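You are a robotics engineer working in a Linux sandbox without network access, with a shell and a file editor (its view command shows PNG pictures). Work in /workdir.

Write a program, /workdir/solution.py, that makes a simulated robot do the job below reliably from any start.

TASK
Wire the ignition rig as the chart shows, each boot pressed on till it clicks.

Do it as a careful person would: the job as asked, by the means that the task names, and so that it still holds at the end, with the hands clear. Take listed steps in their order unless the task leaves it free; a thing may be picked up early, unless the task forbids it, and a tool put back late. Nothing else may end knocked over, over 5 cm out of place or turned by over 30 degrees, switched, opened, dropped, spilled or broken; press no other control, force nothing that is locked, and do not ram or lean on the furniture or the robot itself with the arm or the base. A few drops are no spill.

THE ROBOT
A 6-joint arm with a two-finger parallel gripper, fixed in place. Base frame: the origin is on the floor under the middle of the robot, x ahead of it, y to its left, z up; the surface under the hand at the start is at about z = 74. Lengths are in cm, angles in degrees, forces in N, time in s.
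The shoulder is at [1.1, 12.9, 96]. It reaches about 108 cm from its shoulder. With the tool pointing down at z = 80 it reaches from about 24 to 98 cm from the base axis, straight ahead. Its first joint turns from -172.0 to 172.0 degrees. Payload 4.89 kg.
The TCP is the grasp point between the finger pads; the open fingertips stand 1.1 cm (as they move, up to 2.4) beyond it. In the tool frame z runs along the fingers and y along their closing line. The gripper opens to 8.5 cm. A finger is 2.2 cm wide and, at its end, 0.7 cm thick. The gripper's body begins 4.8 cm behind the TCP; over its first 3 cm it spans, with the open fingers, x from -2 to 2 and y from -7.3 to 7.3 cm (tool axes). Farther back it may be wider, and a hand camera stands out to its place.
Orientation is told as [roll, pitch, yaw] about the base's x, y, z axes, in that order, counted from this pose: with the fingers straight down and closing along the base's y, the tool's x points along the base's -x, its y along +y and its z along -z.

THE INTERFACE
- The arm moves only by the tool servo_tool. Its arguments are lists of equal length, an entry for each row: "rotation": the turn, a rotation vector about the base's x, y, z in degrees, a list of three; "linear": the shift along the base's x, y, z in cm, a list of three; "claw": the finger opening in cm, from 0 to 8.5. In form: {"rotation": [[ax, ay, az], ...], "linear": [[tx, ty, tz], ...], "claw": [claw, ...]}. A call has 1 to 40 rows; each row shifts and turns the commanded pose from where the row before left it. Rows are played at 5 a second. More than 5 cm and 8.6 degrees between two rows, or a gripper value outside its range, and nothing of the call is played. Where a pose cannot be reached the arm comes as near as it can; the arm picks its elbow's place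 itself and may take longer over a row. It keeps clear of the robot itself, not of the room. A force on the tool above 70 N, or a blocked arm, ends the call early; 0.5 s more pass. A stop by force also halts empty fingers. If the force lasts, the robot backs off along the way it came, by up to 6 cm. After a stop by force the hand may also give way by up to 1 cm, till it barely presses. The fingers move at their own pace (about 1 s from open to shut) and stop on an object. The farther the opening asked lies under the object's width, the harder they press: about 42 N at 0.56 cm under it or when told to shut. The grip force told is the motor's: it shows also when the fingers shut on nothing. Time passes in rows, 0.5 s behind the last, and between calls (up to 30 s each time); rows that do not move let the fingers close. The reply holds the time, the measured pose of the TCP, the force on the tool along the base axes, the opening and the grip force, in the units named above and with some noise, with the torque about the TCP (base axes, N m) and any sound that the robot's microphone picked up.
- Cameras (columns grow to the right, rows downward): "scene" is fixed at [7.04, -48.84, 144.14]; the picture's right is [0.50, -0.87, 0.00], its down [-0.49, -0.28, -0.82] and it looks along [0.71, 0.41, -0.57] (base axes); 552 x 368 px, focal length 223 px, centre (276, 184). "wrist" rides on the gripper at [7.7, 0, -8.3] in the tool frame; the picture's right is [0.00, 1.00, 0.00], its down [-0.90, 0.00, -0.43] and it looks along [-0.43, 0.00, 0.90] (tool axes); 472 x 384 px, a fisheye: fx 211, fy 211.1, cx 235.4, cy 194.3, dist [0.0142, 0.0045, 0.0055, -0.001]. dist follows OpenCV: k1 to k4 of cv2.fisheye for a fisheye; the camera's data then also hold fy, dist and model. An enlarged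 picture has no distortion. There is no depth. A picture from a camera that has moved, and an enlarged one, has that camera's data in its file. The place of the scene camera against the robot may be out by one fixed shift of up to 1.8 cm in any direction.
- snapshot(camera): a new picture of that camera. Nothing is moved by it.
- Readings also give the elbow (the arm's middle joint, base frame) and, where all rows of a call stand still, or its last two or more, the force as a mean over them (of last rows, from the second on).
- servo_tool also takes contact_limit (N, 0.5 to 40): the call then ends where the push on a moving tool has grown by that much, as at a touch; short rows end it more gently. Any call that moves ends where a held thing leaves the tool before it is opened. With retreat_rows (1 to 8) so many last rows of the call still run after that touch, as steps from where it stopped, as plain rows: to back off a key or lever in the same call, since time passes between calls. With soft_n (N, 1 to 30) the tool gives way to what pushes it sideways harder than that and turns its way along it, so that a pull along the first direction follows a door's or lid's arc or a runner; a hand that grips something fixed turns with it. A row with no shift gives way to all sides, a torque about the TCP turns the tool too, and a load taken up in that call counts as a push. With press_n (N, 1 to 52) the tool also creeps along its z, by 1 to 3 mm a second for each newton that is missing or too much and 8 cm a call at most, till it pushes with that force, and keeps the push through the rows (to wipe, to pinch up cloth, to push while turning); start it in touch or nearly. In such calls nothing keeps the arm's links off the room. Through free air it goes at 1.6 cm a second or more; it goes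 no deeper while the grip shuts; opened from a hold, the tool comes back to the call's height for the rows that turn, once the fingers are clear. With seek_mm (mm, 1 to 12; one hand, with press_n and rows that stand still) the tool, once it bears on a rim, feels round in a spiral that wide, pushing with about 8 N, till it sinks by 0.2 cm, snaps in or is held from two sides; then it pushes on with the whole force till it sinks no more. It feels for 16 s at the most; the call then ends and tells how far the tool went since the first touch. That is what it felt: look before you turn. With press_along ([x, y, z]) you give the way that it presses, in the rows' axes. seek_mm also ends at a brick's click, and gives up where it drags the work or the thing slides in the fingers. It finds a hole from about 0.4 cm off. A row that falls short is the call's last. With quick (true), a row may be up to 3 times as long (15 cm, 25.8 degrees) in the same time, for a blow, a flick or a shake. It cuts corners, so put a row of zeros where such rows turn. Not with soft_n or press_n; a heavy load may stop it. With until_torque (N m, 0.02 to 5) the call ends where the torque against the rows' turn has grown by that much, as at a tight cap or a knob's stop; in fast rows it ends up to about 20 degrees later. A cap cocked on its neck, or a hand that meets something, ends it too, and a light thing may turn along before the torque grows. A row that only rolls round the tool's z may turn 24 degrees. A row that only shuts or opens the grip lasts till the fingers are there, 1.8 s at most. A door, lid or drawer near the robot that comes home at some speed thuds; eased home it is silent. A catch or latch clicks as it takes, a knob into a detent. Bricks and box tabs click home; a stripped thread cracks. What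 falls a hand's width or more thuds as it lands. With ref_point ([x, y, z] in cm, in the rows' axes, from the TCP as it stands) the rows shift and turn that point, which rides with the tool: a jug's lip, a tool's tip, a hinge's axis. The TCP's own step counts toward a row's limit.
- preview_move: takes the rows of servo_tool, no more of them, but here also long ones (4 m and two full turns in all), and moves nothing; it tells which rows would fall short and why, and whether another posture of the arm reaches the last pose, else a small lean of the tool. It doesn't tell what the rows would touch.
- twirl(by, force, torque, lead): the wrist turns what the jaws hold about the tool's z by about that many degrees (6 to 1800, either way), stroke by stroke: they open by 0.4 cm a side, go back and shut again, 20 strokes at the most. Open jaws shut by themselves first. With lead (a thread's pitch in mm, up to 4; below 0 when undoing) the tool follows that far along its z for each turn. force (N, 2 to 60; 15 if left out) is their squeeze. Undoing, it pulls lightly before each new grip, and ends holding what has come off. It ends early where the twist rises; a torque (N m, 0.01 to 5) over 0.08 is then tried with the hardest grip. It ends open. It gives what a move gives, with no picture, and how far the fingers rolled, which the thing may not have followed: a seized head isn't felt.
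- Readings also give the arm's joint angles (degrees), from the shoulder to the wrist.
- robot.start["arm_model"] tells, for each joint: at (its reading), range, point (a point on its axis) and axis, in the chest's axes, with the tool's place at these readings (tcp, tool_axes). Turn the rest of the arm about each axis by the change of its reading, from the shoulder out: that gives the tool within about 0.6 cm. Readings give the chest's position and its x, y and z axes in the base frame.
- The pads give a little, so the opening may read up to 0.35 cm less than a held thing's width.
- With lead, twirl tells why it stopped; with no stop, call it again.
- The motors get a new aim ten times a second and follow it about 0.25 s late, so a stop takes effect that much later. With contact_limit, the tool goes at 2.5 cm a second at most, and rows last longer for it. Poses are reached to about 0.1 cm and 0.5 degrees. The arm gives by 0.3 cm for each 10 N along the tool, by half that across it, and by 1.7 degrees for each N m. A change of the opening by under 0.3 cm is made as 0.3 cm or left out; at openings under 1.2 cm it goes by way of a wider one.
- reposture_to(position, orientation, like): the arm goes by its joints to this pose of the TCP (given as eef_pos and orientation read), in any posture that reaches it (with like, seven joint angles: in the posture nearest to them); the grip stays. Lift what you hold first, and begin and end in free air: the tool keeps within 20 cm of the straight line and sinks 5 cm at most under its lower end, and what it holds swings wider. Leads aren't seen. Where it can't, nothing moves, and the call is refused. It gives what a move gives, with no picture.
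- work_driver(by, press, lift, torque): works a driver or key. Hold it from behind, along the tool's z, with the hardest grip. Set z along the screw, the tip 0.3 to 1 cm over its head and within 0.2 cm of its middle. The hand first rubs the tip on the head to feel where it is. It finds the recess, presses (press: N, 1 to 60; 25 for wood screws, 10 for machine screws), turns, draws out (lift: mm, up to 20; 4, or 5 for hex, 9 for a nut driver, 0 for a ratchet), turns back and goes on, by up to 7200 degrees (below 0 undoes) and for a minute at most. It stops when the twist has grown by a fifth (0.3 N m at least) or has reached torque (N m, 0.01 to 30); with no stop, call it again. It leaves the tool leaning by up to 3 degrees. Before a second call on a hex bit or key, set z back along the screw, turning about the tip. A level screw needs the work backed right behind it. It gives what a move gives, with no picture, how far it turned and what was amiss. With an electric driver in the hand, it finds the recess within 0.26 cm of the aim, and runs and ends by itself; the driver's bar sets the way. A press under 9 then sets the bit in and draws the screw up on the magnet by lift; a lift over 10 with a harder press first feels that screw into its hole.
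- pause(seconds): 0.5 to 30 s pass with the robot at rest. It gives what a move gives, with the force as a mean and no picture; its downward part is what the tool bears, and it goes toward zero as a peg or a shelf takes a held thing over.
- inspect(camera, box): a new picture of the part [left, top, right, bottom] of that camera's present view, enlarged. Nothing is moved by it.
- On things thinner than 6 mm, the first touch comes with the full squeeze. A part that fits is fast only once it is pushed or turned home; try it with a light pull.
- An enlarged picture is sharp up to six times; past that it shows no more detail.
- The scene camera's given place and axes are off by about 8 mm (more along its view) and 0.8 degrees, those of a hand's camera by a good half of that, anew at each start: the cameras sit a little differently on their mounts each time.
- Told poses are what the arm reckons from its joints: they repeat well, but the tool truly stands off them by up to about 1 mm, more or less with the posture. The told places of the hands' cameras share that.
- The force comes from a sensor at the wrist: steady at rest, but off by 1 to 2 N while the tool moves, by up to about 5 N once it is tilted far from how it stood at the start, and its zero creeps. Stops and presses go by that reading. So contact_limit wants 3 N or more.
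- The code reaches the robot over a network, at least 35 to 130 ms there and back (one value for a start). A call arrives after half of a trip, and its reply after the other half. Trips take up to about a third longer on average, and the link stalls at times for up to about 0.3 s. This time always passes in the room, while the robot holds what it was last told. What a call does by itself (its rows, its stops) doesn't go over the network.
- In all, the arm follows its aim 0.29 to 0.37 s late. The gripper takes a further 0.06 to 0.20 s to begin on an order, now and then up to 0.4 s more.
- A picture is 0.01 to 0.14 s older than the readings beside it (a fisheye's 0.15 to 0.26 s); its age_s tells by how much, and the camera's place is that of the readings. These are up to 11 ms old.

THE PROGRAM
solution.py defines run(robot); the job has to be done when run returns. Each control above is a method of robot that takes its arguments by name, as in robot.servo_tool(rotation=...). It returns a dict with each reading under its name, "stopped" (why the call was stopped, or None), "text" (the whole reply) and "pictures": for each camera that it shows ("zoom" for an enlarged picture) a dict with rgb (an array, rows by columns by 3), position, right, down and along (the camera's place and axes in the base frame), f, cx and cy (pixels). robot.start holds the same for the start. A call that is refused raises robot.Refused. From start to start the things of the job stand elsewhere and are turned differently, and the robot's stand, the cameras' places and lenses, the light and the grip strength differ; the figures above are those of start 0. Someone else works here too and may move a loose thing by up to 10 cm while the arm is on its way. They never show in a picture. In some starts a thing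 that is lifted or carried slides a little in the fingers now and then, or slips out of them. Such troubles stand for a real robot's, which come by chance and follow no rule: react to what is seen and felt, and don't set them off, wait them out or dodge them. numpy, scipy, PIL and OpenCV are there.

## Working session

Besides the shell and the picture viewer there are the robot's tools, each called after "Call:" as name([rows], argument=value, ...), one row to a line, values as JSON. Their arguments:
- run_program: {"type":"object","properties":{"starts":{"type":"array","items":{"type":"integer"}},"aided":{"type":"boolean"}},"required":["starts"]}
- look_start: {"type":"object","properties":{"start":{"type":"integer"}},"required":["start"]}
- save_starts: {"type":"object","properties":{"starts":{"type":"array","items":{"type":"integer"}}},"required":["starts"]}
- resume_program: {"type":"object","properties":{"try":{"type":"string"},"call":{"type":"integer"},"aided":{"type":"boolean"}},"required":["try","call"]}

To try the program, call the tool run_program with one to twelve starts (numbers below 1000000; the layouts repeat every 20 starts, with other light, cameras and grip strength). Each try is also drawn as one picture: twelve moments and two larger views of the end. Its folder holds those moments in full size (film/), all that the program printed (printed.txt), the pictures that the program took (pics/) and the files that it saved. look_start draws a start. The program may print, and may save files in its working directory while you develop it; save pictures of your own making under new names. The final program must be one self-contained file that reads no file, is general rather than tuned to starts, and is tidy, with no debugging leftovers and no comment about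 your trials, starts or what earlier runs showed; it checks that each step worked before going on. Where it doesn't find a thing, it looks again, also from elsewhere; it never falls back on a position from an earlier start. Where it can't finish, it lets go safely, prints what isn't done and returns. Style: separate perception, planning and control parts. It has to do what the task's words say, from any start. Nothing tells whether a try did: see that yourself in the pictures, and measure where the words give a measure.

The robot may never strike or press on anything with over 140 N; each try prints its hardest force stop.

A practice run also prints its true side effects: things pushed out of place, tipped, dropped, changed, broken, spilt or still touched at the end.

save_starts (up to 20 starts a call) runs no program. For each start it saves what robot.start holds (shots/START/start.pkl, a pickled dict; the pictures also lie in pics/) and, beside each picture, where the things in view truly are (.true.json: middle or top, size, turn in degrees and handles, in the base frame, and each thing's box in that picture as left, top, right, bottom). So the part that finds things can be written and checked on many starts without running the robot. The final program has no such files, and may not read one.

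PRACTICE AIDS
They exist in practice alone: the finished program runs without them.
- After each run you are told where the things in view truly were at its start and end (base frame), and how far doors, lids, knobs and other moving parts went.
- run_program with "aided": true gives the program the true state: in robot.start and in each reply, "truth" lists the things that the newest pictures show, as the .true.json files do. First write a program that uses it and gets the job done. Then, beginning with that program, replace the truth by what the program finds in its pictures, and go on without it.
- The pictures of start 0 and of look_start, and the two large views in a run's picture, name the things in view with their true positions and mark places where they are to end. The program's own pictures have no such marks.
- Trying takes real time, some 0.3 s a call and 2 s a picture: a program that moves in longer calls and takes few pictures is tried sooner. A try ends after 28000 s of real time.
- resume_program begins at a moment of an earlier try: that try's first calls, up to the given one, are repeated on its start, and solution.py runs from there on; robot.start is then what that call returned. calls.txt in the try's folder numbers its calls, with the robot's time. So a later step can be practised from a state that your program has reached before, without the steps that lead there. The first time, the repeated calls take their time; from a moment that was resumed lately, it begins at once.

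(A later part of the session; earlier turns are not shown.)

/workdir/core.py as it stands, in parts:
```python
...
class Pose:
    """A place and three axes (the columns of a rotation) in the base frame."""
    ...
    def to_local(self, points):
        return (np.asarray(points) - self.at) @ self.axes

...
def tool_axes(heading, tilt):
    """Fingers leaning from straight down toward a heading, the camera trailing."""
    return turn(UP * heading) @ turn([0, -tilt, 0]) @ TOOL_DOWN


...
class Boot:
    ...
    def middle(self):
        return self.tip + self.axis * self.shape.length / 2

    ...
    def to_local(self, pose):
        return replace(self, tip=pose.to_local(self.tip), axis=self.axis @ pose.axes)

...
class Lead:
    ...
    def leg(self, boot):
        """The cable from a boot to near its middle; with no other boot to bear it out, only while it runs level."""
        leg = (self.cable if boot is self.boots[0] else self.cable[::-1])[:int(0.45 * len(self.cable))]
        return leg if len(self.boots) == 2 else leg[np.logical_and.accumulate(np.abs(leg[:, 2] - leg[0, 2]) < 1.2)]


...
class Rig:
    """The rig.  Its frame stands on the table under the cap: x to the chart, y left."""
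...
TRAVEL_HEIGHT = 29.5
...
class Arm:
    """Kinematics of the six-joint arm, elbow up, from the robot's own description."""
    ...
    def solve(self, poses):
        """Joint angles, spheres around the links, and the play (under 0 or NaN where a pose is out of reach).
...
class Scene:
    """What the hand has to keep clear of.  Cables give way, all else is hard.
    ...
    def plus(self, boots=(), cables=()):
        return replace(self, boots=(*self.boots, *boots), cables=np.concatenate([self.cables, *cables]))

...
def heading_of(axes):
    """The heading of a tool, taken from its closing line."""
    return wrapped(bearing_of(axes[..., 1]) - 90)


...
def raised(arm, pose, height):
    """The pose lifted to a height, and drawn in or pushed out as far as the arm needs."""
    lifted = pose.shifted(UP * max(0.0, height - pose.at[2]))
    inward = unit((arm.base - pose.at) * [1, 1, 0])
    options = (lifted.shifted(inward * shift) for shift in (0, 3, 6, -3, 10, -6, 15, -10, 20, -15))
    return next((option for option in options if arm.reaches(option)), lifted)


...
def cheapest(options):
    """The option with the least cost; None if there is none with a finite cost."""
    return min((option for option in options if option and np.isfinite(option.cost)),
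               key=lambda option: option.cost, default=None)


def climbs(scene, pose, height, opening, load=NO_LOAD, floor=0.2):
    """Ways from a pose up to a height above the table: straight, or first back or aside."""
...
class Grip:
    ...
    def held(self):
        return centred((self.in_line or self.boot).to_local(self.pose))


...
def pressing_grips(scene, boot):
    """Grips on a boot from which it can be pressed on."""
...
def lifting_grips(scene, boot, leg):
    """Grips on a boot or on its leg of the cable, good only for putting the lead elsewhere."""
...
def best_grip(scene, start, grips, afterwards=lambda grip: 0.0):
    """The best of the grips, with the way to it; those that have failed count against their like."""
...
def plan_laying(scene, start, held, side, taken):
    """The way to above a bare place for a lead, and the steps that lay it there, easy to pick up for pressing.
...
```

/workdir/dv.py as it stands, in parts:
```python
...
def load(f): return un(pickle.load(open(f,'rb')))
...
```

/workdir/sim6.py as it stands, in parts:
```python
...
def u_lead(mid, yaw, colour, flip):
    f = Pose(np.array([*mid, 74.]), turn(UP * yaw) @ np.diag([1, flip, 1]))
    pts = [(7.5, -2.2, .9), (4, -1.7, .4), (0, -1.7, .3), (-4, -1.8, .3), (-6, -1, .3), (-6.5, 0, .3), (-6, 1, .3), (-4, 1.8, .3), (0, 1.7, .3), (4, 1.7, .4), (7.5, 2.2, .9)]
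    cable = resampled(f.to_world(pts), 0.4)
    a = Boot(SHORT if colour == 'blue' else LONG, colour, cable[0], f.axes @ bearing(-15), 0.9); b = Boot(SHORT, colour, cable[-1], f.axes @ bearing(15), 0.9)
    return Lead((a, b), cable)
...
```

```bash
cd /workdir && sed -n 285,425p src/c_planning.py
```

```text
        if way.cost < 0.03 * len(way.poses):
            break
    over = down and crossing_way(scene, start, down.poses[-1], opening, load)
    return over and Way(over.poses + down.poses[-2::-1], over.cost + down.cost)


# ---- Looking ----------------------------------------------------------------

def look_pose(point, heading, slant, distance, ahead=12.0):
    """Tool pose whose camera sees a point from `slant` off the vertical, clear of the fingers."""
    axes = tool_axes(heading, slant - ahead)
    sight = np.sin(np.radians(slant)) * bearing(heading) - np.cos(np.radians(slant)) * UP
    return Pose(point - distance * sight - axes @ CAMERA_IN_TOOL, axes)


def in_sight(scene, eye, points):
    """The share of the points that nothing hard hides from an eye."""
    lines = points[:, None] + unit(eye - points)[:, None] * np.arange(1.5, 22, 0.5)[:, None]
    return np.mean(scene.room(spheres_at(lines, 0.1)).min(axis=1) > 0)


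def look_poses(scene, point, slant, distance, headings, count, rise=0.0):
    """Up to `count` free poses that see a point from well apart; early headings are preferred."""
    probes = point + np.array([[0, 0, 0], [0, 0, 1.5], [0.9, 0, 0], [-0.9, 0, 0], [0, 0.9, 0], [0, -0.9, 0]])
    outward, options = bearing_of(point - scene.arm.base) + scene.swerve, []
    for (rank, heading), change in product(enumerate(headings), (0, 12, -12, 24)):
        pose = look_pose(point + UP * rise, outward + heading, slant + change, distance)
        farther = max(0.0, scene.rig.table + TRAVEL_HEIGHT - pose.at[2]) / np.cos(np.radians(slant + change))
        pose = look_pose(point + UP * rise, outward + heading, slant + change, distance + farther)
        if slant + change < 60 and scene.rate([pose], 3.0, slack=-6)[0][0] > 1.5:
            hidden = 1 - in_sight(scene, pose.to_world(CAMERA_IN_TOOL), probes)
            options.append((hidden + 0.02 * rank + 0.01 * abs(change), heading, pose))
    chosen = []
    for _, heading, pose in sorted(options, key=lambda option: option[0]):
        if len(chosen) < count and all(abs(wrapped(heading - other)) >= 30 for other, _ in chosen):
            chosen.append((heading, pose))
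    return [pose for _, pose in sorted(chosen, key=lambda option: option[0])]


def inspection_poses(scene):
    """The middle of the room that fitted leads take up, and poses that see it from four sides."""
    middle = scene.rig.frame.to_world([4.5, 3.5, 13])
    return middle, look_poses(scene, middle, 45, 33, (0, 45, -45, 95, -95, 70, -70, 125, -125), 4)


def calibration_poses(rig):
    """Poses that see the cap and the coil from all round, and from both sides of the lens's axis."""
    middle = rig.frame.to_world([0, 6.5, 9])
    poses = []
    for heading, slant, distance, ahead, aside in ((0, 15, 29, 12, 13), (100, 30, 28, 25, 10), (0, 10, 42, 12, 0),
                                                   (0, 15, 29, 12, -13), (-100, 30, 28, 25, 10), (0, 45, 38, 12, 0)):
        pose = look_pose(middle, rig.yaw + heading, slant, distance, ahead)
        poses.append(pose.shifted(aside * pose.axes[:, 1]))
    return middle, poses


def sees(scene, tool, boot):
    """Whether the hand's camera has a free view of a boot at the fingers."""
    eye = tool.to_world(CAMERA_IN_TOOL)
    points = boot.tip + np.linspace(0, boot.shape.length, 3)[:, None] * boot.axis
    lines = eye + (points - eye)[:, None] * np.linspace(0, 0.8, 12)[:, None]
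    return scene.room(spheres_at(lines, 0.4)).min() > 0


# ---- Grips ------------------------------------------------------------------

@dataclass(frozen=True, eq=False)
class Grip:
    """A way to take hold of a boot: the tool's pose, the width between the pads and the opening to come in with.

    For a grip on the cable, `in_line` is where the boot would be if the cable ran straight on from the fingers.
    """
    boot: Boot
    pose: Pose
    width: float
    opening: float
    cost: float
    approach: list = None
    in_line: Boot = None

    @property
    def held(self):
        return centred((self.in_line or self.boot).to_local(self.pose))


def grip_pose(boot, facing, slant, depth, proud):
    """Tool pose that holds a boot at `slant` to the fingers, with the camera on the side `facing`.

    The boot's axis passes `depth` inside the pads' trailing corner, and its
    mouth stands `proud` beyond their leading corner.
    """
    sine, cosine = np.sin(np.radians(slant)), np.cos(np.radians(slant))
    tool_x, tool_z = sine * boot.axis + cosine * facing, cosine * boot.axis - sine * facing
    corner = boot.mouth - (2 * PAD_HALF_WIDTH * sine + proud) * boot.axis - depth * facing
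    at = corner + PAD_HALF_WIDTH * tool_x - fingertip_reach(2 * boot.shape.radius) * tool_z
    return Pose(at, np.column_stack([tool_x, np.cross(tool_z, tool_x), tool_z]))


def well_held(held):
    """Whether enough of a boot's tube lies between the pads, and its mouth stands clear of them."""
    shape, reach = held.shape, fingertip_reach(2 * held.shape.radius)
    tube = held.tip + np.linspace(shape.shoulder, shape.length, 40)[:, None] * held.axis
    gripped = np.mean((np.abs(tube[:, 0]) < PAD_HALF_WIDTH) & (tube[:, 2] < reach)) * (shape.length - shape.shoulder)
    proud = (held.mouth - [PAD_HALF_WIDTH, 0, reach]) @ held.axis
    return gripped > 0.6 and proud > 0 and 15 < slant_of(held) < 62


def rank_grips(scene, boot, width, poses, costs):
    """Those of the poses that can be got into, as grips, the best first."""
    gaps, pushes = scene.rate(poses, width)
    free = np.flatnonzero(gaps > 0.2)
    grips = []
    for spare in (1.5, 0.8):
        rated = [scene.rate([poses[n].backed(back) for n in free], width + spare) for back in (0, 2.5, 5)]
        gap, push = np.min([r[0] for r in rated], axis=0), np.sum([r[1] for r in rated], axis=0)
        total = (np.take(costs, free) + pushes[free] + push + 0.5 * (1.5 - spare) + 2 * np.clip(0.6 - gap, 0, 1)
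                 + 10 * max(0.0, 0.7 - boot.support))
        grips += [Grip(boot, poses[free[n]], width, width + spare, total[n]) for n in np.flatnonzero(gap > 0.2)]
    grips.sort(key=lambda grip: grip.cost)
    return (grip for grip in grips if sees(scene, grip.pose, boot))


def cable_side(pose, point, anchor):
    """Where a lead's fast end lies as seen from the hand at `point`: 0 ahead, 180 behind the camera."""
    return wrapped(bearing_of(anchor - point) - heading_of(pose.axes))


def pressing_grips(scene, boot):
    """Grips on a boot from which it can be pressed on."""
    proud = 0.4 if boot.shape is SHORT else 0.8
    _, top = across(boot.axis)
    top = top if top[2] >= 0 else -top
    if abs(boot.axis[2]) > 0.6:
        choices = product(range(0, 360, 10), (30, 37, 44, 50), ((1.05, 0), (0.85, 0.8)))
    else:
        choices = product((0, -15, 15), (26, 31, 36, 42), ((0.72, 0), (0.55, 0.7)))
    poses, costs = [], []
    for roll, slant, (depth, cost) in choices:
        poses.append(grip_pose(boot, turn(boot.axis * roll) @ top, slant, depth, proud))
        costs.append(cost + 0.04 * abs(slant - 35) + 2 * abs(poses[-1].axes[2, 1]))
    return rank_grips(scene.without(boot), boot, 2 * boot.shape.radius, poses, costs)
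```

```bash
cd /workdir && cat sim6.py; echo ----; cat devbuild.sh build.sh lg.sh; echo ----; cat dev_log.py; ls runs/040 runs/040/* | head -50
```

```text
import pickle, sys, time
from core import *
arm = Arm(pickle.load(open('shots/17/start.pkl', 'rb')))
def u_lead(mid, yaw, colour, flip):
    f = Pose(np.array([*mid, 74.]), turn(UP * yaw) @ np.diag([1, flip, 1]))
    pts = [(7.5, -2.2, .9), (4, -1.7, .4), (0, -1.7, .3), (-4, -1.8, .3), (-6, -1, .3), (-6.5, 0, .3), (-6, 1, .3), (-4, 1.8, .3), (0, 1.7, .3), (4, 1.7, .4), (7.5, 2.2, .9)]
    cable = resampled(f.to_world(pts), 0.4)
    a = Boot(SHORT if colour == 'blue' else LONG, colour, cable[0], f.axes @ bearing(-15), 0.9); b = Boot(SHORT, colour, cable[-1], f.axes @ bearing(15), 0.9)
    return Lead((a, b), cable)
def go(case):
    (rx, ry), mid, yaw, colour = case
    rig = Rig([rx, ry, 74], 0); T = rig.terminals
    W = {'1': Wire('red', (T['plug 1'], T['rear left tower'])), '2': Wire('red', (T['plug 2'], T['front left tower'])), 'b': Wire('blue', (T['coil'], T['centre tower']))}
    scene = Scene(arm, rig, (), np.zeros((0, 3)))
    for k in ('12' if colour == 'blue' else '1'):
        bs = [e.seated_boot('red') for e in W[k].ends]; scene = scene.plus(bs, [arch(bs[0].tip, bs[1].tip)])
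    wire = W['b' if colour == 'blue' else '2']
    lead = u_lead(mid, yaw, colour, 1); middle = np.array([*mid, 74.3])
    pose = raised(arm, Pose(rig.frame.to_world([-3, -28, 0]), tool_axes(0, 5)), 112)
    msg = f'{case}: '
    poses = look_poses(scene, middle, 30, 28, (0, 90, -90, 45, -45, 135, -135, 30, -30), 3)
    if len(poses) < 3: return msg + f'LOOKS {len(poses)}'
    for p in poses:
        if not route(scene, pose, p, TRAVEL_HEIGHT, 3.0): return msg + 'NO ROUTE between looks'
        pose = p
    full = scene.plus(lead.boots, [lead.cable])
    grip = cheapest(best_grip(full, pose, pressing_grips(full, b)) for b in lead.boots if b.shape is wire.ends[0].shape)
    if not grip:
        grip = cheapest(best_grip(full, pose, lifting_grips(full, b, lead.leg(b))) for b in lead.boots)
        if not grip: return msg + 'NO GRIP'
        way = cheapest(climbs(scene, grip.pose, TRAVEL_HEIGHT, grip.width, floor=-5))
        if not way: return msg + 'lift NO CLIMB'
        try: plan_laying(scene, way.poses[-1], grip.held, grip.pose.to_local(lead.cable)[:, 1].mean(), lead.cable)
        except Setback as e: return msg + 'lift ' + str(e).upper()
        return msg + f'lift {grip.cost:.1f}'
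    way = cheapest(climbs(scene, grip.pose, CARRY_HEIGHT, grip.width, floor=-5))
    if not way: return msg + 'NO CLIMB'
    pose, held = way.poses[-1], grip.held
    goal = raised(arm, Pose(pose.at, seat_pose(held, wire.ends[0], heading_of(pose.axes)).axes), 0)
    if not route(scene, pose, goal, TRAVEL_HEIGHT, grip.width): return msg + 'NO TILT'
    try: w = plan_first_end(scene, goal, held, grip.pose.to_local(lead.cable)[:, 1].mean(), *wire.ends)
    except Setback as e: return msg + str(e).upper()
    return msg + f'press {grip.cost:.1f} {w.cost:.1f}'
if __name__ == '__main__':
    from multiprocessing import Pool
    cases = [((56.7, -8.5), m, y, c) for m, y, c in [((36, 21), -82, 'blue'), ((28, 21), -82, 'blue'), ((28, 28), -82, 'blue'), ((36, 30), -82, 'blue'), ((30, 14), -82, 'blue'), ((36, 12), -100, 'blue'), ((43, 13), -105, 'blue'),
             ((33, 21), -60, 'blue'), ((33, 21), -120, 'blue'), ((33, 21), 0, 'blue'), ((33, 21), 180, 'blue'), ((33, 21), 90, 'blue'), ((33, -5), 90, 'blue'), ((33, 0), -90, 'red'), ((33, 0), 0, 'red'), ((33, 0), 180, 'red'),
             ((42, -34), 55, 'red'), ((33, -34), 55, 'red'), ((34, -27), 90, 'red'), ((30, -40), 120, 'red'), ((48, 27), -72, 'red'), ((40, 38), -72, 'red')]]
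    for s in Pool(2).imap(go, cases): print(s, flush=True)
----
#!/bin/bash
cd /workdir; ./build.sh dev_log.py; sed -i 's/TRIES_PER_WIRE = 7/TRIES_PER_WIRE = 4/' solution.py
#!/bin/bash
cd /workdir; cat src/[a-z]_*.py > solution.py; cp solution.py core.py
if [ -n "$1" ]; then cat "$1" >> solution.py; fi
python3 -c "import solution"
#!/bin/bash
grep -v -e "pressed" -e "! fit_" -e "it sank and bears.* snap" -e "< calibrate" $1/log.txt | sed -e 's/np.float64//g; s/  */ /g; s/\[ /[/g; s/ \]/]/g; s/boot_in_hand/hand/; s/plan_//' | cut -c1-${2:-200}
----


# ---- dev logging ----
import pickle, time, traceback
_log = open('log.txt', 'w'); _n = [0]; _H = [None]; _T = [None]
def L(*a):
    with np.printoptions(precision=2, suppress=True, linewidth=200):
        print(f'[{_n[0]}]', *a, file=_log, flush=True)
def B(b):
    with np.printoptions(precision=2, suppress=True): return f'<{b.colour[0]}{b.shape.name[0]} {b.middle} {b.axis} s{b.support:.2f}>'
def show(x):
    if isinstance(x, Boot): return B(x)
    if isinstance(x, Lead): return '{' + ' '.join(map(B, x.boots)) + f' L{length_of(x.cable):.0f}' + '}'
    if isinstance(x, Terminal): return x.name
    if isinstance(x, Wire): return x.ends[0].name
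    if isinstance(x, Way): return f'way {x.cost:.1f} top {max(p.at[2] for p in x.poses) - 74:.0f} to {show(x.poses[-1])}'
    if isinstance(x, Grip): return f'grip {x.cost:.1f} op{x.opening:.1f} sl{slant_of(x.held):.0f} {show(x.pose)} {B(x.held)}'
    if isinstance(x, Pose): return f'P({np.round(x.at,1)} h{heading_of(x.axes):.0f})'
    if isinstance(x, np.ndarray): return f'arr{x.shape}' if x.size > 6 else str(np.round(x, 2))
    if isinstance(x, (list, tuple)): return '[' + ', '.join(map(show, x[:12] if not (x and isinstance(x[0], Pose)) else [x[0], x[-1]])) + ']'
    if isinstance(x, (str, int, float, bool, np.bool_)) or x is None: return str(round(x, 2) if isinstance(x, float) else x)
    return type(x).__name__
def _plain(x):
    if isinstance(x, View): return ('view', x.picture, _H[0].mount)
    if isinstance(x, Boot): return ('boot', x.shape.name, x.colour, x.tip, x.axis, x.support)
    if isinstance(x, Lead): return ('lead', _plain(list(x.boots)), x.cable)
    if isinstance(x, Pose): return ('pose', x.at, x.axes)
    if isinstance(x, Rig): return ('rig', x.frame.at, x.yaw)
    if isinstance(x, (list, tuple)): return [_plain(y) for y in x]
    return x
def dump(name, things):
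    pickle.dump(_plain(things), open(f'{name}_{_n[0]:04d}.pkl', 'wb'))
    if _T[0]: pickle.dump(_T[0], open(f'truth_{_n[0]:04d}.pkl', 'wb'))
def wrap(owner, name, save=False, enter=True, leave=True):
    f = getattr(owner, name) if isinstance(owner, type) else owner[name]
    def g(*a, **k):
        if enter: L('>', name, *map(show, a[1:]))
        try: r = f(*a, **k)
        except Setback as e:
            L('!', name, e); raise
        if leave and r is not None: L('<', name, show(r))
        if save: dump(name, [*a, r])
        return r
    if isinstance(owner, type): setattr(owner, name, g)
    else: owner[name] = g
class Spy:
    def __init__(self, robot): self._r = robot; self.start = robot.start; self.Refused = robot.Refused
    def __getattr__(self, name):
        f = getattr(self._r, name)
        def g(**k):
            r = f(**k); _n[0] += 1
            if 'truth' in r and name in ('inspect', 'snapshot'): _T[0] = r['truth']
            if r.get('stopped') or r.get('heard'): L('   reply', name, str(r.get('stopped'))[:110], r.get('heard'), r.get('force'))
            return r
        return g
for _name in ('fit_first_end', 'fit_second_end', 'recover', 'lay_elsewhere', 'take', 'sits_on_a_close_look'): wrap(Job, _name, leave=_name.startswith('sits'))
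wrap(Job, 'find_free_end', enter=False); wrap(Hand, 'press', enter=False)
for _name in ('plan_swing', 'plan_first_end', 'plan_second_end', 'wiring_order', 'calibrate'): wrap(globals(), _name, enter=False)
for _name in ('find_leads', 'boot_in_hand'): wrap(globals(), _name, True, False)
_V = [None]; _look = Job.look_from
def look_from(self, *a): _V[0] = _look(self, *a); return _V[0]
Job.look_from = look_from
def _after(name):
    f = getattr(Job, name)
    def g(self, *a):
        try: return f(self, *a)
        finally:
            dump(name, [_V[0], None, None, self.rig, list(self.fitted.values())])
            if name == 'inspect': L('inspect seated', len(self.seated), [f'{len(l.boots)}:{length_of(l.cable):.0f}/{l.cable[:,2].max()-74:.0f}' for l in self.fitted.values()])
    setattr(Job, name, g)
_after('inspect'); _after('find_free_end')
_rows = Hand.rows
def rows(self, shifts, turns=None, **o):
    r = _rows(self, shifts, turns, **o)
    if 'press_n' in o: L('     pressed', self.pose.at, 'F', self.force, 'op', self.opening)
    return r
Hand.rows = rows
_init = Hand.__init__
def init(self, robot): _init(self, robot); _H[0] = self
Hand.__init__ = init
_run = run
def run(robot):
    try: _run(Spy(robot))
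    except Exception:
        L(traceback.format_exc()[-900:]); print(traceback.format_exc()[-150:])
    print('calls', _n[0], 'cpu', round(time.process_time()))ls: cannot access 'runs/040': No such file or directory
ls: cannot access 'runs/040/*': No such file or directory
```

```bash
cd /workdir && cat src/d_control.py; cat mkresume.py; cat dev_resume.py; cat poses.py
```

```text
# =============================================================================
# Control
# =============================================================================

class Hand:
    """Moves the tool, works the fingers and takes pictures."""

    MAX_ROWS = 40

    def __init__(self, robot):
        self.robot = robot
        self.mount = np.zeros(6)
        self.heard = ""
        self._read(robot.start)
        self.claw = min(8.5, self.opening)
        self.lens = robot.start["pictures"]["wrist"]
        told = View(self.lens, self.mount).camera
        self.camera_in_tool = Pose(self.pose.to_local(told.at), self.pose.axes.T @ told.axes)

    def _read(self, reply):
        axes = Rotation.from_euler("xyz", reply["orientation"], degrees=True).as_matrix() @ TOOL_DOWN
        self.pose = Pose(np.array(reply["eef_pos"], float), axes)
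        self.force = np.array(reply["force"], float)
        self.opening = reply["opening"]
        self.stopped = reply.get("stopped")
        self.heard += str(reply.get("heard", ""))

    def rows(self, shifts, turns=None, **options):
        """Play rows with the grip as it is; True if they all ran."""
        turns = np.zeros((len(shifts), 3)) if turns is None else turns
        for first in range(0, len(shifts), self.MAX_ROWS):
            part = slice(first, first + self.MAX_ROWS)
            try:
                self._read(self.robot.servo_tool(rotation=np.asarray(turns[part], float).tolist(),
                                                 linear=np.asarray(shifts[part], float).tolist(),
                                                 claw=[self.claw] * len(shifts[part]), **options))
            except self.robot.Refused as refusal:
                raise Setback(f"a move was refused ({refusal})") from refusal
            if self.stopped:
                return False
        return True

    def rest(self, seconds=0.5):
        self._read(self.robot.pause(seconds=seconds))

    def follow(self, poses, guard=None):
        """Go through the poses; a push of `guard` ends the move with a Setback."""
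        chain = [self.pose] + through([self.pose, *poses], 4.5) + [poses[-1]]
        shifts = [b.at - a.at for a, b in zip(chain, chain[1:])]
        turns = [turn_of(b.axes @ a.axes.T) for a, b in zip(chain, chain[1:])]
        done = self.rows(shifts, turns, **({"contact_limit": guard} if guard else {}))
        if not done or np.linalg.norm(self.pose.at - poses[-1].at) > 1.0:
            raise Setback("the hand fell short of where it was sent" if done else "the hand met something")

    def move(self, goal, step=2.5, guard=None):
        self.follow(between(self.pose, goal, step=step), guard)

    def settle(self, goal):
        """Take out what the last move fell short by."""
        for _ in range(2):
            miss = np.linalg.norm(goal.at - self.pose.at), np.linalg.norm(turn_of(goal.axes @ self.pose.axes.T))
            if miss[0] > 0.05 or miss[1] > 0.4:
                self.move(goal, step=1.0)

    def set_opening(self, claw):
        self.claw = float(claw)
        self.rows(np.zeros((3, 3)))

    def overview(self):
        self.rest()
        return View(self.robot.snapshot(camera="wrist")["pictures"]["wrist"], self.mount)

    def close_up(self, point, radius, rest=True):
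        """An enlarged picture of what lies within a radius of a point."""
        if rest:
            self.rest()
        axes = self.pose.axes @ self.camera_in_tool.axes
        now = View({**self.lens, "position": self.pose.to_world(self.camera_in_tool.at),
                    "right": axes[:, 0], "down": axes[:, 1], "along": axes[:, 2]}, self.mount)
        size = np.array(now.rgb.shape[1::-1])
        half = np.clip(now.focal[0] * np.arctan2(radius, np.linalg.norm(point - now.camera.at)), 39, 130)
        middle = np.clip(now.project(point), half, size - half)
        box = [int(value) for value in np.r_[middle - half, middle + half]]
        return View(self.robot.inspect(camera="wrist", box=box)["pictures"]["zoom"], self.mount)

    def press(self, held, terminal, force, rocking):
        """Push the held boot down over a terminal; True at the click.

        The tool feels for the post.  If the boot then sticks part way on, it is rocked.
        """
        self.rest()
        zero, self.heard = self.force, ""
        pushing = {"press_n": force, "press_along": [0, 0, -1]}
        self.rows(np.zeros((5, 3)), seek_mm=5, **pushing)
        if terminal.top[2] - self.pose.to_world(held.mouth)[2] > 0.4:
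            for sweep in (rocking, -2 * rocking, rocking):
                if not self.clicked():
                    turns = [self.pose.axes[:, 1] * sweep / 6] * 6 + [np.zeros(3)] * 2
                    self.rows(np.zeros((8, 3)), turns, ref_point=(terminal.top - self.pose.at).tolist(), **pushing)
        self.ease(zero)
        return self.clicked()

    def clicked(self):
        return any(sound in self.heard for sound in ("snap", "click"))

    def ease(self, zero):
        """Give way till the force is back at its reading in free air."""
        for _ in range(5):
            push = self.force - zero
            if np.linalg.norm(push) < 4:
                break
            self.rows([push * [0.012, 0.012, 0.028]] + [np.zeros(3)] * 3)
import sys,glob,pickle,subprocess,numpy as np
run,done,half=sys.argv[1:4]
d=pickle.load(open(sorted(glob.glob(run+'/find_leads*'))[0],'rb'))
open('dev_tmp.py','w').write(open('dev_log.py').read()+f"\nRIG=({[float(x) for x in d[3][1]]},{float(d[3][2])}); MOUNT={[float(x) for x in d[0][0][2]]}; DONE='{done}'; HALF='{half}'\n"+open('dev_resume.py').read())
subprocess.run(['./build.sh','dev_tmp.py'])

def _resume(robot):
    import glob
    robot.start["pictures"] = robot.snapshot(camera="wrist")["pictures"]
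    job = Job(robot)
    job.rig = Rig(*RIG); job.hand.mount = np.array(MOUNT)
    T = job.rig.terminals
    W = {'1': Wire('red', (T['plug 1'], T['rear left tower'])), '2': Wire('red', (T['plug 2'], T['front left tower'])),
         '3': Wire('red', (T['plug 3'], T['rear right tower'])), '4': Wire('red', (T['plug 4'], T['front right tower'])), 'b': Wire('blue', (T['coil'], T['centre tower']))}
    job.wires = [W[k] for k in '12b34']
    for k in DONE:
        w = W[k]; bs = tuple(e.seated_boot(w.colour) for e in w.ends); job.seated |= set(w.ends); job.fitted[w] = Lead(bs, arch(bs[0].tip, bs[1].tip))
    for k in HALF:
        w = W[k]; b = w.ends[0].seated_boot(w.colour); job.seated.add(w.ends[0]); job.fitted[w] = Lead((b,), np.array([b.tip, b.tip + UP]))
    if job.fitted: job.inspect()
    job.wire_up(); job.rise()
    print(job.unfinished())
_run = _resume
import glob, json, sys, pickle
from core import *
arm = Arm(pickle.load(open('shots/17/start.pkl', 'rb')))
cam = np.column_stack([[0, 1, 0], unit([-0.9, 0, -0.43]), unit([-0.43, 0, 0.9])])
for f in sorted(glob.glob(sys.argv[1] + '/pics/*zoom.json') + glob.glob(sys.argv[1] + '/pics/*wrist.json'))[int(sys.argv[2]):int(sys.argv[3]) if len(sys.argv) > 3 else None]:
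    d = json.load(open(f)); axes = np.column_stack([d['right'], d['down'], d['along']]) @ cam.T
    p = Pose(np.array(d['position']) - axes @ CAMERA_IN_TOOL, axes); J, _, play = arm.solve([p])
    print(f.split('/')[-1][:8], p.at.round(1), 'h', heading_of(axes).round(0), 'tilt', angle_between(axes[:, 2], -UP).round(0), J.round(0), play.round(1))
```

```bash
cd /workdir && ls runs | tail -20; d=$(ls -d runs/* | grep 127); echo $d; ls -la $d; cat $d/printed.txt | head; sed -n 1,110p $d/calls.txt | cut -c1-170
```

```text
036_start112
036_start113
036_start137
037_start121
037_start122
037_start123
037_start126
037_start128
037_start130
037_start131
038_start126
039_start126
040_start120
040_start127
040_start134
040_start135
040_start136
040_start138
040_start139
040_start146
runs/040_start127
total 1468
drwxr-xr-x  2 agent agent    4096 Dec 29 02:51 .
drwxr-xr-x 91 agent agent    4096 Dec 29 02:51 ..
-rw-r--r--  1 agent agent   12934 Jan  1  1970 calls.txt
-rw-r--r--  1 agent agent 1367422 Jan  1  1970 film.png
-rw-r--r--  1 agent agent     306 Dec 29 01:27 printed.txt
-rw-r--r--  1 agent agent  105417 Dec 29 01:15 solution.py
Trying again: there is no room to lay a lead down.
Trying again: there is no room to lay a lead down.
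Trying again: there is no room to lay a lead down.
Trying again: there is no room to lay a lead down.
Trying again: there is no room to lay a lead down.
Trying again: there is no room to lay a lead down.
1 1.1 s servo_tool
2 2.2 s servo_tool
3 3.3 s pause
4 3.4 s snapshot
5 5.7 s servo_tool
6 6.8 s pause
7 6.9 s inspect
8 10.8 s servo_tool
9 12.5 s servo_tool
10 13.6 s pause
11 13.7 s inspect
12 15.0 s servo_tool
13 19.0 s servo_tool
14 20.1 s pause
15 20.1 s inspect
16 22.5 s servo_tool
17 23.6 s pause
18 23.6 s inspect
19 27.4 s servo_tool
20 29.1 s servo_tool
21 30.2 s pause
22 30.3 s inspect
23 31.6 s servo_tool
24 36.0 s servo_tool
25 37.0 s pause
26 37.2 s inspect
27 40.4 s servo_tool
28 41.4 s pause
29 41.5 s inspect
30 49.1 s servo_tool
31 50.2 s pause
32 50.3 s snapshot
33 55.1 s servo_tool
34 56.2 s pause
35 56.3 s snapshot
36 61.7 s servo_tool
37 62.8 s pause
38 62.9 s inspect
39 66.4 s servo_tool
40 67.5 s pause
41 67.6 s inspect
42 71.2 s servo_tool
43 72.2 s pause
44 72.3 s inspect
45 77.6 s servo_tool
46 80.3 s servo_tool
47 89.2 s servo_tool
48 90.3 s pause
49 90.4 s inspect
50 93.3 s servo_tool
51 95.3 s servo_tool
52 105.3 s servo_tool
53 106.7 s servo_tool
54 108.3 s pause
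55 109.5 s servo_tool
56 120.3 s servo_tool
57 121.8 s servo_tool
58 131.7 s servo_tool
59 134.7 s servo_tool
60 140.0 s servo_tool
61 141.1 s pause
62 141.2 s inspect
63 144.8 s servo_tool
64 145.9 s pause
65 146.0 s inspect
66 148.3 s servo_tool
67 149.4 s pause
68 149.5 s inspect
69 155.1 s servo_tool
70 157.0 s servo_tool
71 165.9 s servo_tool
72 167.1 s pause
73 167.2 s inspect
74 170.1 s servo_tool
75 171.2 s servo_tool
76 172.3 s servo_tool
77 174.3 s servo_tool
78 184.3 s servo_tool
79 185.6 s servo_tool
80 187.4 s pause
81 188.5 s servo_tool
82 199.3 s servo_tool
83 201.0 s servo_tool
84 211.1 s servo_tool
85 213.2 s servo_tool
86 216.4 s servo_tool
87 217.5 s pause
88 217.6 s inspect
89 219.9 s servo_tool
90 221.0 s pause
91 221.1 s inspect
92 223.4 s servo_tool
93 224.5 s pause
94 224.6 s inspect
95 230.0 s servo_tool
96 232.6 s servo_tool
97 241.5 s servo_tool
98 242.6 s pause
99 242.7 s inspect
100 245.7 s servo_tool
101 246.8 s servo_tool
102 247.9 s servo_tool
103 249.9 s servo_tool
104 259.9 s servo_tool
105 261.3 s servo_tool
106 263.0 s pause
107 264.2 s servo_tool
108 275.0 s servo_tool
109 276.5 s servo_tool
110 286.6 s servo_tool
```

```bash
cd /workdir && grep -n "def lead_patches" -A42 src/b_perception.py; grep -n "def plainest_first" -A20 src/*.py; grep -n "TABLE_FRONT\|TABLE_" src/*.py; grep -n "class Rig" -A75 src/a_geometry.py; ls shots shots/7
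```

```text
643:def lead_patches(view, rig):
644-    """(colour, points) for each patch of cable that lies on the table in an overview."""
645-    step = 0.4
646-    points = grid(np.arange(15, 110, step), np.arange(-75, 65, step), rig.table + CABLE_RADIUS)
647-    pixels = view.project(points)
648-    patches = []
649-    for colour, tint in view.tints.items():
650-        tint, bright = view.sample(tint, pixels), view.sample(view.smooth, pixels).max(axis=-1) > 40
651-        thin = cv2.morphologyEx(np.maximum(tint, np.median(tint[bright])), cv2.MORPH_TOPHAT, np.ones((7, 7)))
652-        lit = (thin > 0.25) & bright & view.shows(pixels, 8)
653-        spots = points[lit]
654-        lines = spots[:, None] + unit(view.camera.at - spots)[:, None] * np.arange(2.0, 45, 1.0)[:, None]
655-        lit[lit] = ~rig.screens(lines).any(axis=1)
656-        count, labels = cv2.connectedComponents(cv2.dilate(lit.astype(np.uint8), np.ones((3, 3))))
657-        patches += [(colour, points[lit & (labels == label)]) for label in range(1, count)]
658-    return [(colour, patch) for colour, patch in patches if len(patch) * step ** 2 > 4]
659-
660-
661-def plainest_first(patches, colour):
662-    """The patches of a colour; first those that hold one lead and touch no other."""
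663-    def tangle(patch):
664-        touches = any(kind != colour and cKDTree(other).query(patch)[0].min() < 1.5 for kind, other in patches)
665-        return abs(len(patch) / 175 - 1) + touches
666-
667-    return sorted((patch for kind, patch in patches if kind == colour), key=tangle)
src/b_perception.py:661:def plainest_first(patches, colour):
src/b_perception.py-662-    """The patches of a colour; first those that hold one lead and touch no other."""
src/b_perception.py-663-    def tangle(patch):
src/b_perception.py-664-        touches = any(kind != colour and cKDTree(other).query(patch)[0].min() < 1.5 for kind, other in patches)
src/b_perception.py-665-        return abs(len(patch) / 175 - 1) + touches
src/b_perception.py-666-
src/b_perception.py-667-    return sorted((patch for kind, patch in patches if kind == colour), key=tangle)
src/a_geometry.py:30:TABLE_GUESS = 74.0
src/a_geometry.py:248:    TABLE_FRONT = -34.0
src/b_perception.py:102:    points = grid(np.arange(20, 110, step), np.arange(-65, 65, step), TABLE_GUESS + 7.5)
src/b_perception.py:116:    return Rig([cap[0], cap[1], TABLE_GUESS], yaw)
src/b_perception.py:587:        merit = scores[path] - 1.2 * bends[path, way] - 2 * np.maximum(0, TABLE_GUESS - 0.5 - points[:, 2])
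src/c_planning.py:483:        if gap > 2 and area[..., 0].min() > max(NEAREST_X, rig.frame.at[0] + rig.TABLE_FRONT):
src/e_job.py:90:        height = TABLE_GUESS + 40
236:class Rig:
237-    """The rig.  Its frame stands on the table under the cap: x to the chart, y left."""
238-
239-    TOWERS = {"rear left tower": (2.35, 2.35, 8.37), "rear right tower": (2.35, -2.35, 8.37),
240-              "front left tower": (-2.35, 2.35, 8.37), "front right tower": (-2.35, -2.35, 8.37),
241-              "centre tower": (0.0, 0.0, 9.57), "coil": (-0.7, 14.0, 10.93)}
242-    PLUGS = {f"plug {n + 1}": (12.0, 14.9 - 7.6 * n, 9.1) for n in range(4)}
243-    PLATE = ((-7.0, -14.5, 0.0), (16.5, 21.5, 0.85))
244-    HEAD = ((7.7, -12.0, 0.0), (15.4, 19.0, 4.2))
245-    BOLTS = ([(x, y, 1.35) for x in (-5.8, 6.6) for y in (-13.2, 20.2)]
246-             + [(x, y, 4.75) for x in (9.0, 14.5) for y in (-11.2, -4.0, 3.5, 11.0, 18.2)])
247-    CAP_RADIUS, CAP_TOP, COIL_RADIUS, COIL_TOP = 4.5, 6.6, 2.6, 9.2
248-    TABLE_FRONT = -34.0
249-    CHART_FOOT, CHART_LEAN, CHART_SIZE = (25.7, 3.6, 0.0), 30.0, (41.5, 30.5)
250-
251-    def __init__(self, origin, yaw):
252-        self.yaw = yaw
253-        self.frame = Pose(np.asarray(origin, float), turn(UP * yaw))
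254-        self.table = self.frame.at[2]
255-        self.terminals = {name: Terminal(name, SHORT, self.frame.to_world(top), 1.4)
256-                          for name, top in self.TOWERS.items()}
257-        self.terminals.update({name: Terminal(name, LONG, self.frame.to_world(top), 2.0)
258-                               for name, top in self.PLUGS.items()})
259-        self.posts = (
260-            [(0, 0, self.CAP_TOP, self.CAP_RADIUS), (-0.7, 14.0, self.COIL_TOP, self.COIL_RADIUS)]
261-            + [(x, y, z, 0.65) for x, y, z in self.TOWERS.values()]
262-            + [(x, y, z - 1.45, 0.9) for x, y, z in self.TOWERS.values()]
263-            + [(x, y, z, 0.55) for x, y, z in self.PLUGS.values()]
264-            + [(x, y, z - 3.1, 0.95) for x, y, z in self.PLUGS.values()]
265-            + [(x, y, z, 0.6) for x, y, z in self.BOLTS])
266-        right, up = np.array([0.0, -1.0, 0.0]), turn([0, self.CHART_LEAN, 0]) @ UP
267-        self.chart = Pose(self.frame.to_world(self.CHART_FOOT),
268-                          self.frame.axes @ np.column_stack([right, up, np.cross(right, up)]))
269-
270-    def distance(self, points):
271-        """How far points lie from the rig and the chart."""
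272-        local = self.frame.to_local(points)
273-        gaps = [outside(*np.moveaxis(np.maximum(low - local, local - high), -1, 0))
274-                for low, high in (self.PLATE, self.HEAD)]
275-        x, y, z = np.moveaxis(local, -1, 0).astype(np.float32, order="C")
276-        gaps += [outside(np.sqrt((x - a) ** 2 + (y - b) ** 2) - radius, z - top) for a, b, top, radius in self.posts]
277-        x, y, z = np.moveaxis(self.chart.to_local(points), -1, 0)
278-        width, height = self.CHART_SIZE
279-        gaps.append(outside(np.abs(x) - width / 2 - 1, y - height - 1, z - 1, -z - 14))
280-        return reduce(np.minimum, gaps)
281-
282-    def screens(self, points):
283-        """Which points lie in the chart, the cap, the coil or the room that fitted leads take up."""
284-        local = self.frame.to_local(points)
285-        bows = np.all((local > (-5, -9, 8)) & (local < (14, 17, 24)), axis=-1)
286-        return bows | (self.distance(points) < 0.6)
shots:
0
1
10
11
12
13
14
15
16
17
18
19
2
3
4
5
6
7
8
9

shots/7:
pics
start.pkl
```

```bash
cd /workdir && ls -la shots/7/pics; python3 -c "
import pickle
d=pickle.load(open('shots/7/start.pkl','rb')); print(d.keys())"; for f in shots/7/pics/*true.json; do python3 - <<EOF
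import json
d=json.load(open('$f'))
s=json.dumps(d)
print(len(s)); print(s[:2500])
EOF
break; done
```

```text
total 484
drwxr-xr-x 2 agent agent   4096 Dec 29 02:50 .
drwxr-xr-x 3 agent agent   4096 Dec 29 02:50 ..
-rw-r--r-- 1 agent agent    193 Jan  1  1970 000_scene.json
-rw-r--r-- 1 agent agent 267715 Jan  1  1970 000_scene.png
-rw-r--r-- 1 agent agent   2395 Jan  1  1970 000_scene.true.json
-rw-r--r-- 1 agent agent    269 Jan  1  1970 000_wrist.json
-rw-r--r-- 1 agent agent 197466 Jan  1  1970 000_wrist.png
-rw-r--r-- 1 agent agent   2672 Jan  1  1970 000_wrist.true.json
dict_keys(['stopped', 'text', 'clock', 'eef_pos', 'orientation', 'force', 'torque', 'opening', 'finger_force', 'joint angles', 'elbow', 'chest position', 'chest axes', 'pictures', 'arm_model'])
2395
{"time_s": 0.0, "things": [{"name": "blue coil lead", "centre": [55.9, 24.1, 74.4], "corners": [[52.9, 29.6, 74.3], [55.7, 16.4, 74.9], [59.9, 17.6, 74.9], [56.3, 30.4, 74.3]], "top_z": 75.0, "box": [262, 191, 289, 215]}, {"name": "short tower boot", "centre": [56.1, 15.0, 74.9], "size": [1.8, 1.8, 3.2], "yaw": -65.0, "tilt": 90, "foot_top_z": [74.0, 75.8]}, {"name": "short tower boot", "centre": [60.3, 16.2, 74.9], "size": [1.8, 1.8, 3.2], "yaw": -94.0, "tilt": 90, "foot_top_z": [74.0, 75.8]}, {"name": "red plug lead", "centre": [68.2, 19.1, 74.4], "corners": [[65.8, 11.6, 74.9], [70.2, 12.4, 74.8], [70.8, 24.5, 74.3], [67.2, 25.0, 74.3]], "top_z": 75.0, "box": [254, 175, 282, 191]}, {"name": "short tower boot", "centre": [65.7, 10.1, 74.9], "size": [1.8, 1.8, 3.2], "yaw": -86.0, "tilt": 90, "foot_top_z": [74.0, 75.8]}, {"name": "long plug boot", "centre": [70.1, 10.4, 74.8], "size": [1.6, 1.6, 4.2], "yaw": -92.0, "tilt": 90, "foot_top_z": [74.0, 75.6]}, {"name": "red plug lead", "centre": [87.3, 16.4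, 74.4], "corners": [[81.6, 11.0, 74.9], [85.9, 9.6, 74.8], [92.2, 19.9, 74.3], [89.4, 22.1, 74.3]], "top_z": 75.0, "box": [236, 158, 263, 167]}, {"name": "short tower boot", "centre": [80.9, 9.7, 74.9], "size": [1.8, 1.8, 3.2], "yaw": -115.0, "tilt": 90, "foot_top_z": [74.0, 75.8]}, {"name": "long plug boot", "centre": [84.9, 7.8, 74.8], "size": [1.6, 1.6, 4.2], "yaw": -121.0, "tilt": 90, "foot_top_z": [74.0, 75.6]}, {"name": "red plug lead", "centre": [54.9, -41.9, 74.4], "corners": [[51.4, -46.3, 74.3], [54.8, -47.5, 74.3], [58.9, -36.2, 74.8], [54.9, -34.1, 74.9]], "top_z": 75.0, "box": [353, 148, 375, 156]}, {"name": "short tower boot", "centre": [55.3, -32.6, 74.9], "size": [1.8, 1.8, 3.2], "yaw": -101.0, "tilt": 90, "foot_top_z": [74.0, 75.8]}, {"name": "long plug boot", "centre": [59.4, -34.2, 74.8], "size": [1.6, 1.6, 4.2], "yaw": -54.0, "tilt": 90, "foot_top_z": [74.0, 75.6]}, {"name": "red plug lead", "centre": [68.8, -40.8, 74.4], "corners": [[64.4, -44.4, 74.3], [67.5, -46.3, 74.3], [73.8, -36.0, 74.8], [70.3, -33.1, 74.9]], "top_z": 75.0, "box": [333, 139, 354, 145]}, {"name": "short tower boot", "centre": [71.0, -31.8, 74.9], "size": [1.8, 1.8, 3.2], "yaw": -112.0, "tilt": 90, "foot_top_z": [74.0, 75.8]}, {"name": "long plug boot", "centre": [74.7, -34.2, 74.8], "size": [1.6, 1.6, 4.2], "yaw": -66.0, "tilt": 90, "foot_top_z": [74.0, 75.6]}]}
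```

View /workdir/runs/040_start127/film.png

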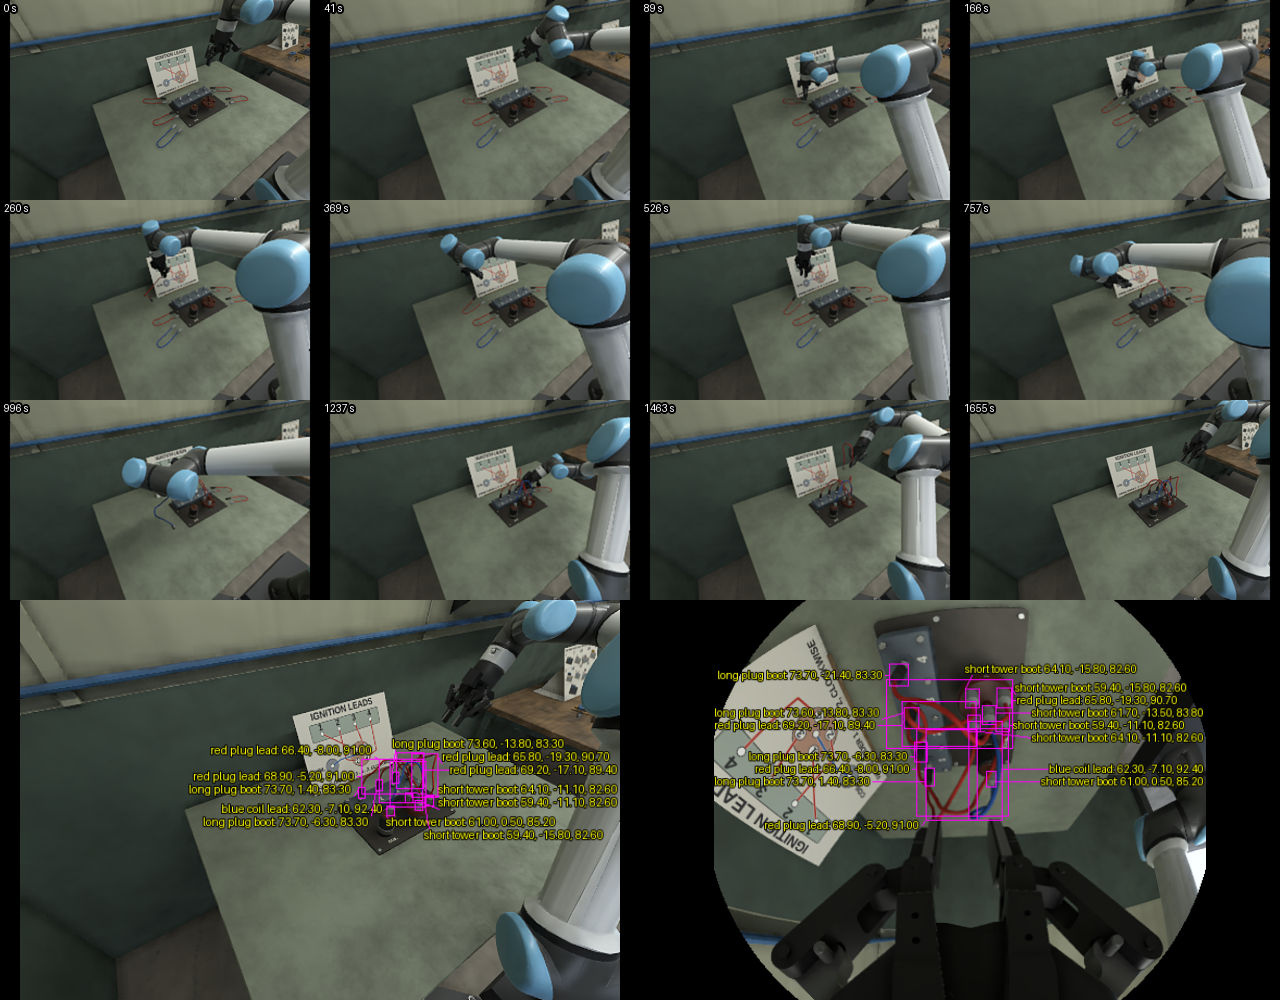

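```bash
cd /workdir && cat > sim9.py <<'EOF'
import pickle, sys, time, json
from core import *
from sim6 import u_lead
arm = Arm(pickle.load(open('shots/7/start.pkl', 'rb')))
def true_leads(n):
    things = json.load(open(f'shots/{n}/pics/000_scene.true.json'))['things']
    return things
rig = Rig([61.7, -13.5, 74], 0); T = rig.terminals
scene = Scene(arm, rig, (), np.zeros((0, 3)))
specs = [((56.5,23), -80, 'blue'), ((68.2,18), -90, 'red'), ((86.8,15.6), -118, 'red'), ((55,-40.5), 78, 'red'), ((69,-39.5), 62, 'red')]
leads = [u_lead(m, y, c, f) for (m, y, c), f in zip(specs, (-1,-1,-1,1,1))]
for l in leads: print([ (b.shape.name, b.middle.round(1)) for b in l.boots])
taken = np.concatenate([l.cable for l in leads])
full = scene.plus([b for l in leads for b in l.boots], [l.cable for l in leads])
pose = raised(arm, Pose(np.array([80, 15., 0]), tool_axes(0, 5)), 108)
lead = leads[2]
for b in lead.boots:
    g = best_grip(full, pose, pressing_grips(full, b)); print('press', g and g.cost)
    for k, grip in enumerate(islice(lifting_grips(full, b, lead.leg(b)), 0, 60, 6)):
        grip = best_grip(full, pose, [grip])
        if not grip: continue
        way = cheapest(climbs(scene, grip.pose, TRAVEL_HEIGHT, grip.width, floor=-5))
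        top = way.poses[-1]
        t = time.time()
        try: plan_laying(scene, top, grip.held, grip.pose.to_local(lead.cable)[:, 1].mean(), taken); r = 'ok'
        except Setback as e: r = str(e)
        print(b.shape.name, round(grip.cost, 1), 'cable' if grip.in_line else 'boot', top.at.round(1), heading_of(top.axes).round(), grip.held.axis.round(2), arm.solve([top])[0].round(), arm.solve([top])[2].round(1), r, round(time.time() - t, 1))
EOF
python3 sim9.py; sed -n 276,290p src/c_planning.py
```

```text
[('short', array([60.6, 14.6, 74.9])), ('short', array([55.5, 13.6, 74.9]))]
[('long', array([70.9,  8.5, 74.9])), ('short', array([65.6,  9. , 74.9]))]
[('long', array([84.8,  5.9, 74.9])), ('short', array([80.3,  8.8, 74.9]))]
[('long', array([ 59.7, -31.8,  74.9])), ('short', array([ 54.3, -31.1,  74.9]))]
[('long', array([ 75.9, -32.4,  74.9])), ('short', array([ 70.9, -30.3,  74.9]))]
press None
long 3.4 boot [ 84.1   5.1 103.5] 77.0 [ 0.97 -0.   -0.25] [[-10.  33.  68. 112.  76. -87.]] [33.8] ok 0.5
long 4.1 boot [ 84.    5.8 103.5] 77.0 [1.   0.   0.04] [[ -4.  32.  71. 120.  95. -82.]] [26.6] ok 0.6
long 4.8 boot [ 84.1   5.  103.5] -103.0 [-0.97  0.   -0.25] [[-10.  32.  68. 112.  76.  93.]] [33.8] ok 0.6
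press None
short 0.4 boot [ 80.    8.6 103.5] 47.0 [ 1. -0.  0.] [[ -4.  35.  60.  95.  90. -51.]] [32.2] there is no room to lay a lead down 0.6
short 1.8 boot [ 80.    8.6 103.5] 47.0 [ 1. -0.  0.] [[ -4.  35.  60.  95.  90. -51.]] [32.2] there is no room to lay a lead down 0.5
short 2.1 boot [ 80.    8.6 103.5] 47.0 [ 1. -0.  0.] [[ -4.  35.  60.  95.  90. -51.]] [32.2] there is no room to lay a lead down 0.5
short 2.6 boot [ 80.    8.6 103.5] -133.0 [-1.  0.  0.] [[ -4.  35.  60.  95.  90. 129.]] [32.2] there is no room to lay a lead down 0.5
short 2.7 boot [ 80.6   8.8 103.5] 47.0 [0.96 0.   0.28] [[ -1.  51.  29.  63.  96. -49.]] [14.7] there is no room to lay a lead down 0.5
short 2.9 boot [ 80.1   9.2 103.5] 47.0 [ 0.97 -0.    0.26] [[  2.  39.  53.  88. 108. -43.]] [23.5] there is no room to lay a lead down 0.5
short 3.1 boot [ 79.5   8.1 103.5] -133.0 [-0.95 -0.   -0.31] [[ -9.  26.  78. 116.  77. 125.]] [37.5] there is no room to lay a lead down 0.5
short 3.2 cable [ 82.7  11.9 103.5] 55.0 [ 0.99  0.   -0.13] [[ -1.  40.  51.  91.  90. -56.]] [32.2] there is no room to lay a lead down 0.5
short 3.4 boot [ 80.7   8.8 103.5] 47.0 [0.96 0.   0.28] [[ -1.  51.  28.  63.  96. -49.]] [14.5] there is no room to lay a lead down 0.5
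short 3.6 boot [ 79.5   8.1 103.5] -133.0 [-0.95 -0.   -0.31] [[ -9.  26.  78. 116.  77. 125.]] [37.5] there is no room to lay a lead down 0.5
            return Way(poses, 0.3 * cost)
    return None


def route(scene, start, goal, height, opening, load=NO_LOAD):
    """The way from a pose high above the table, across at about that height and down; None if there is none."""
    down, floor = None, min(0.2, scene.rate([goal], opening, load)[0].clip(-0.5)[0] - 0.1)
    for way in climbs(scene, goal, height, opening, load, floor):
        down = cheapest([down, way])
        if way.cost < 0.03 * len(way.poses):
            break
    over = down and crossing_way(scene, start, down.poses[-1], opening, load)
    return over and Way(over.poses + down.poses[-2::-1], over.cost + down.cost)
```

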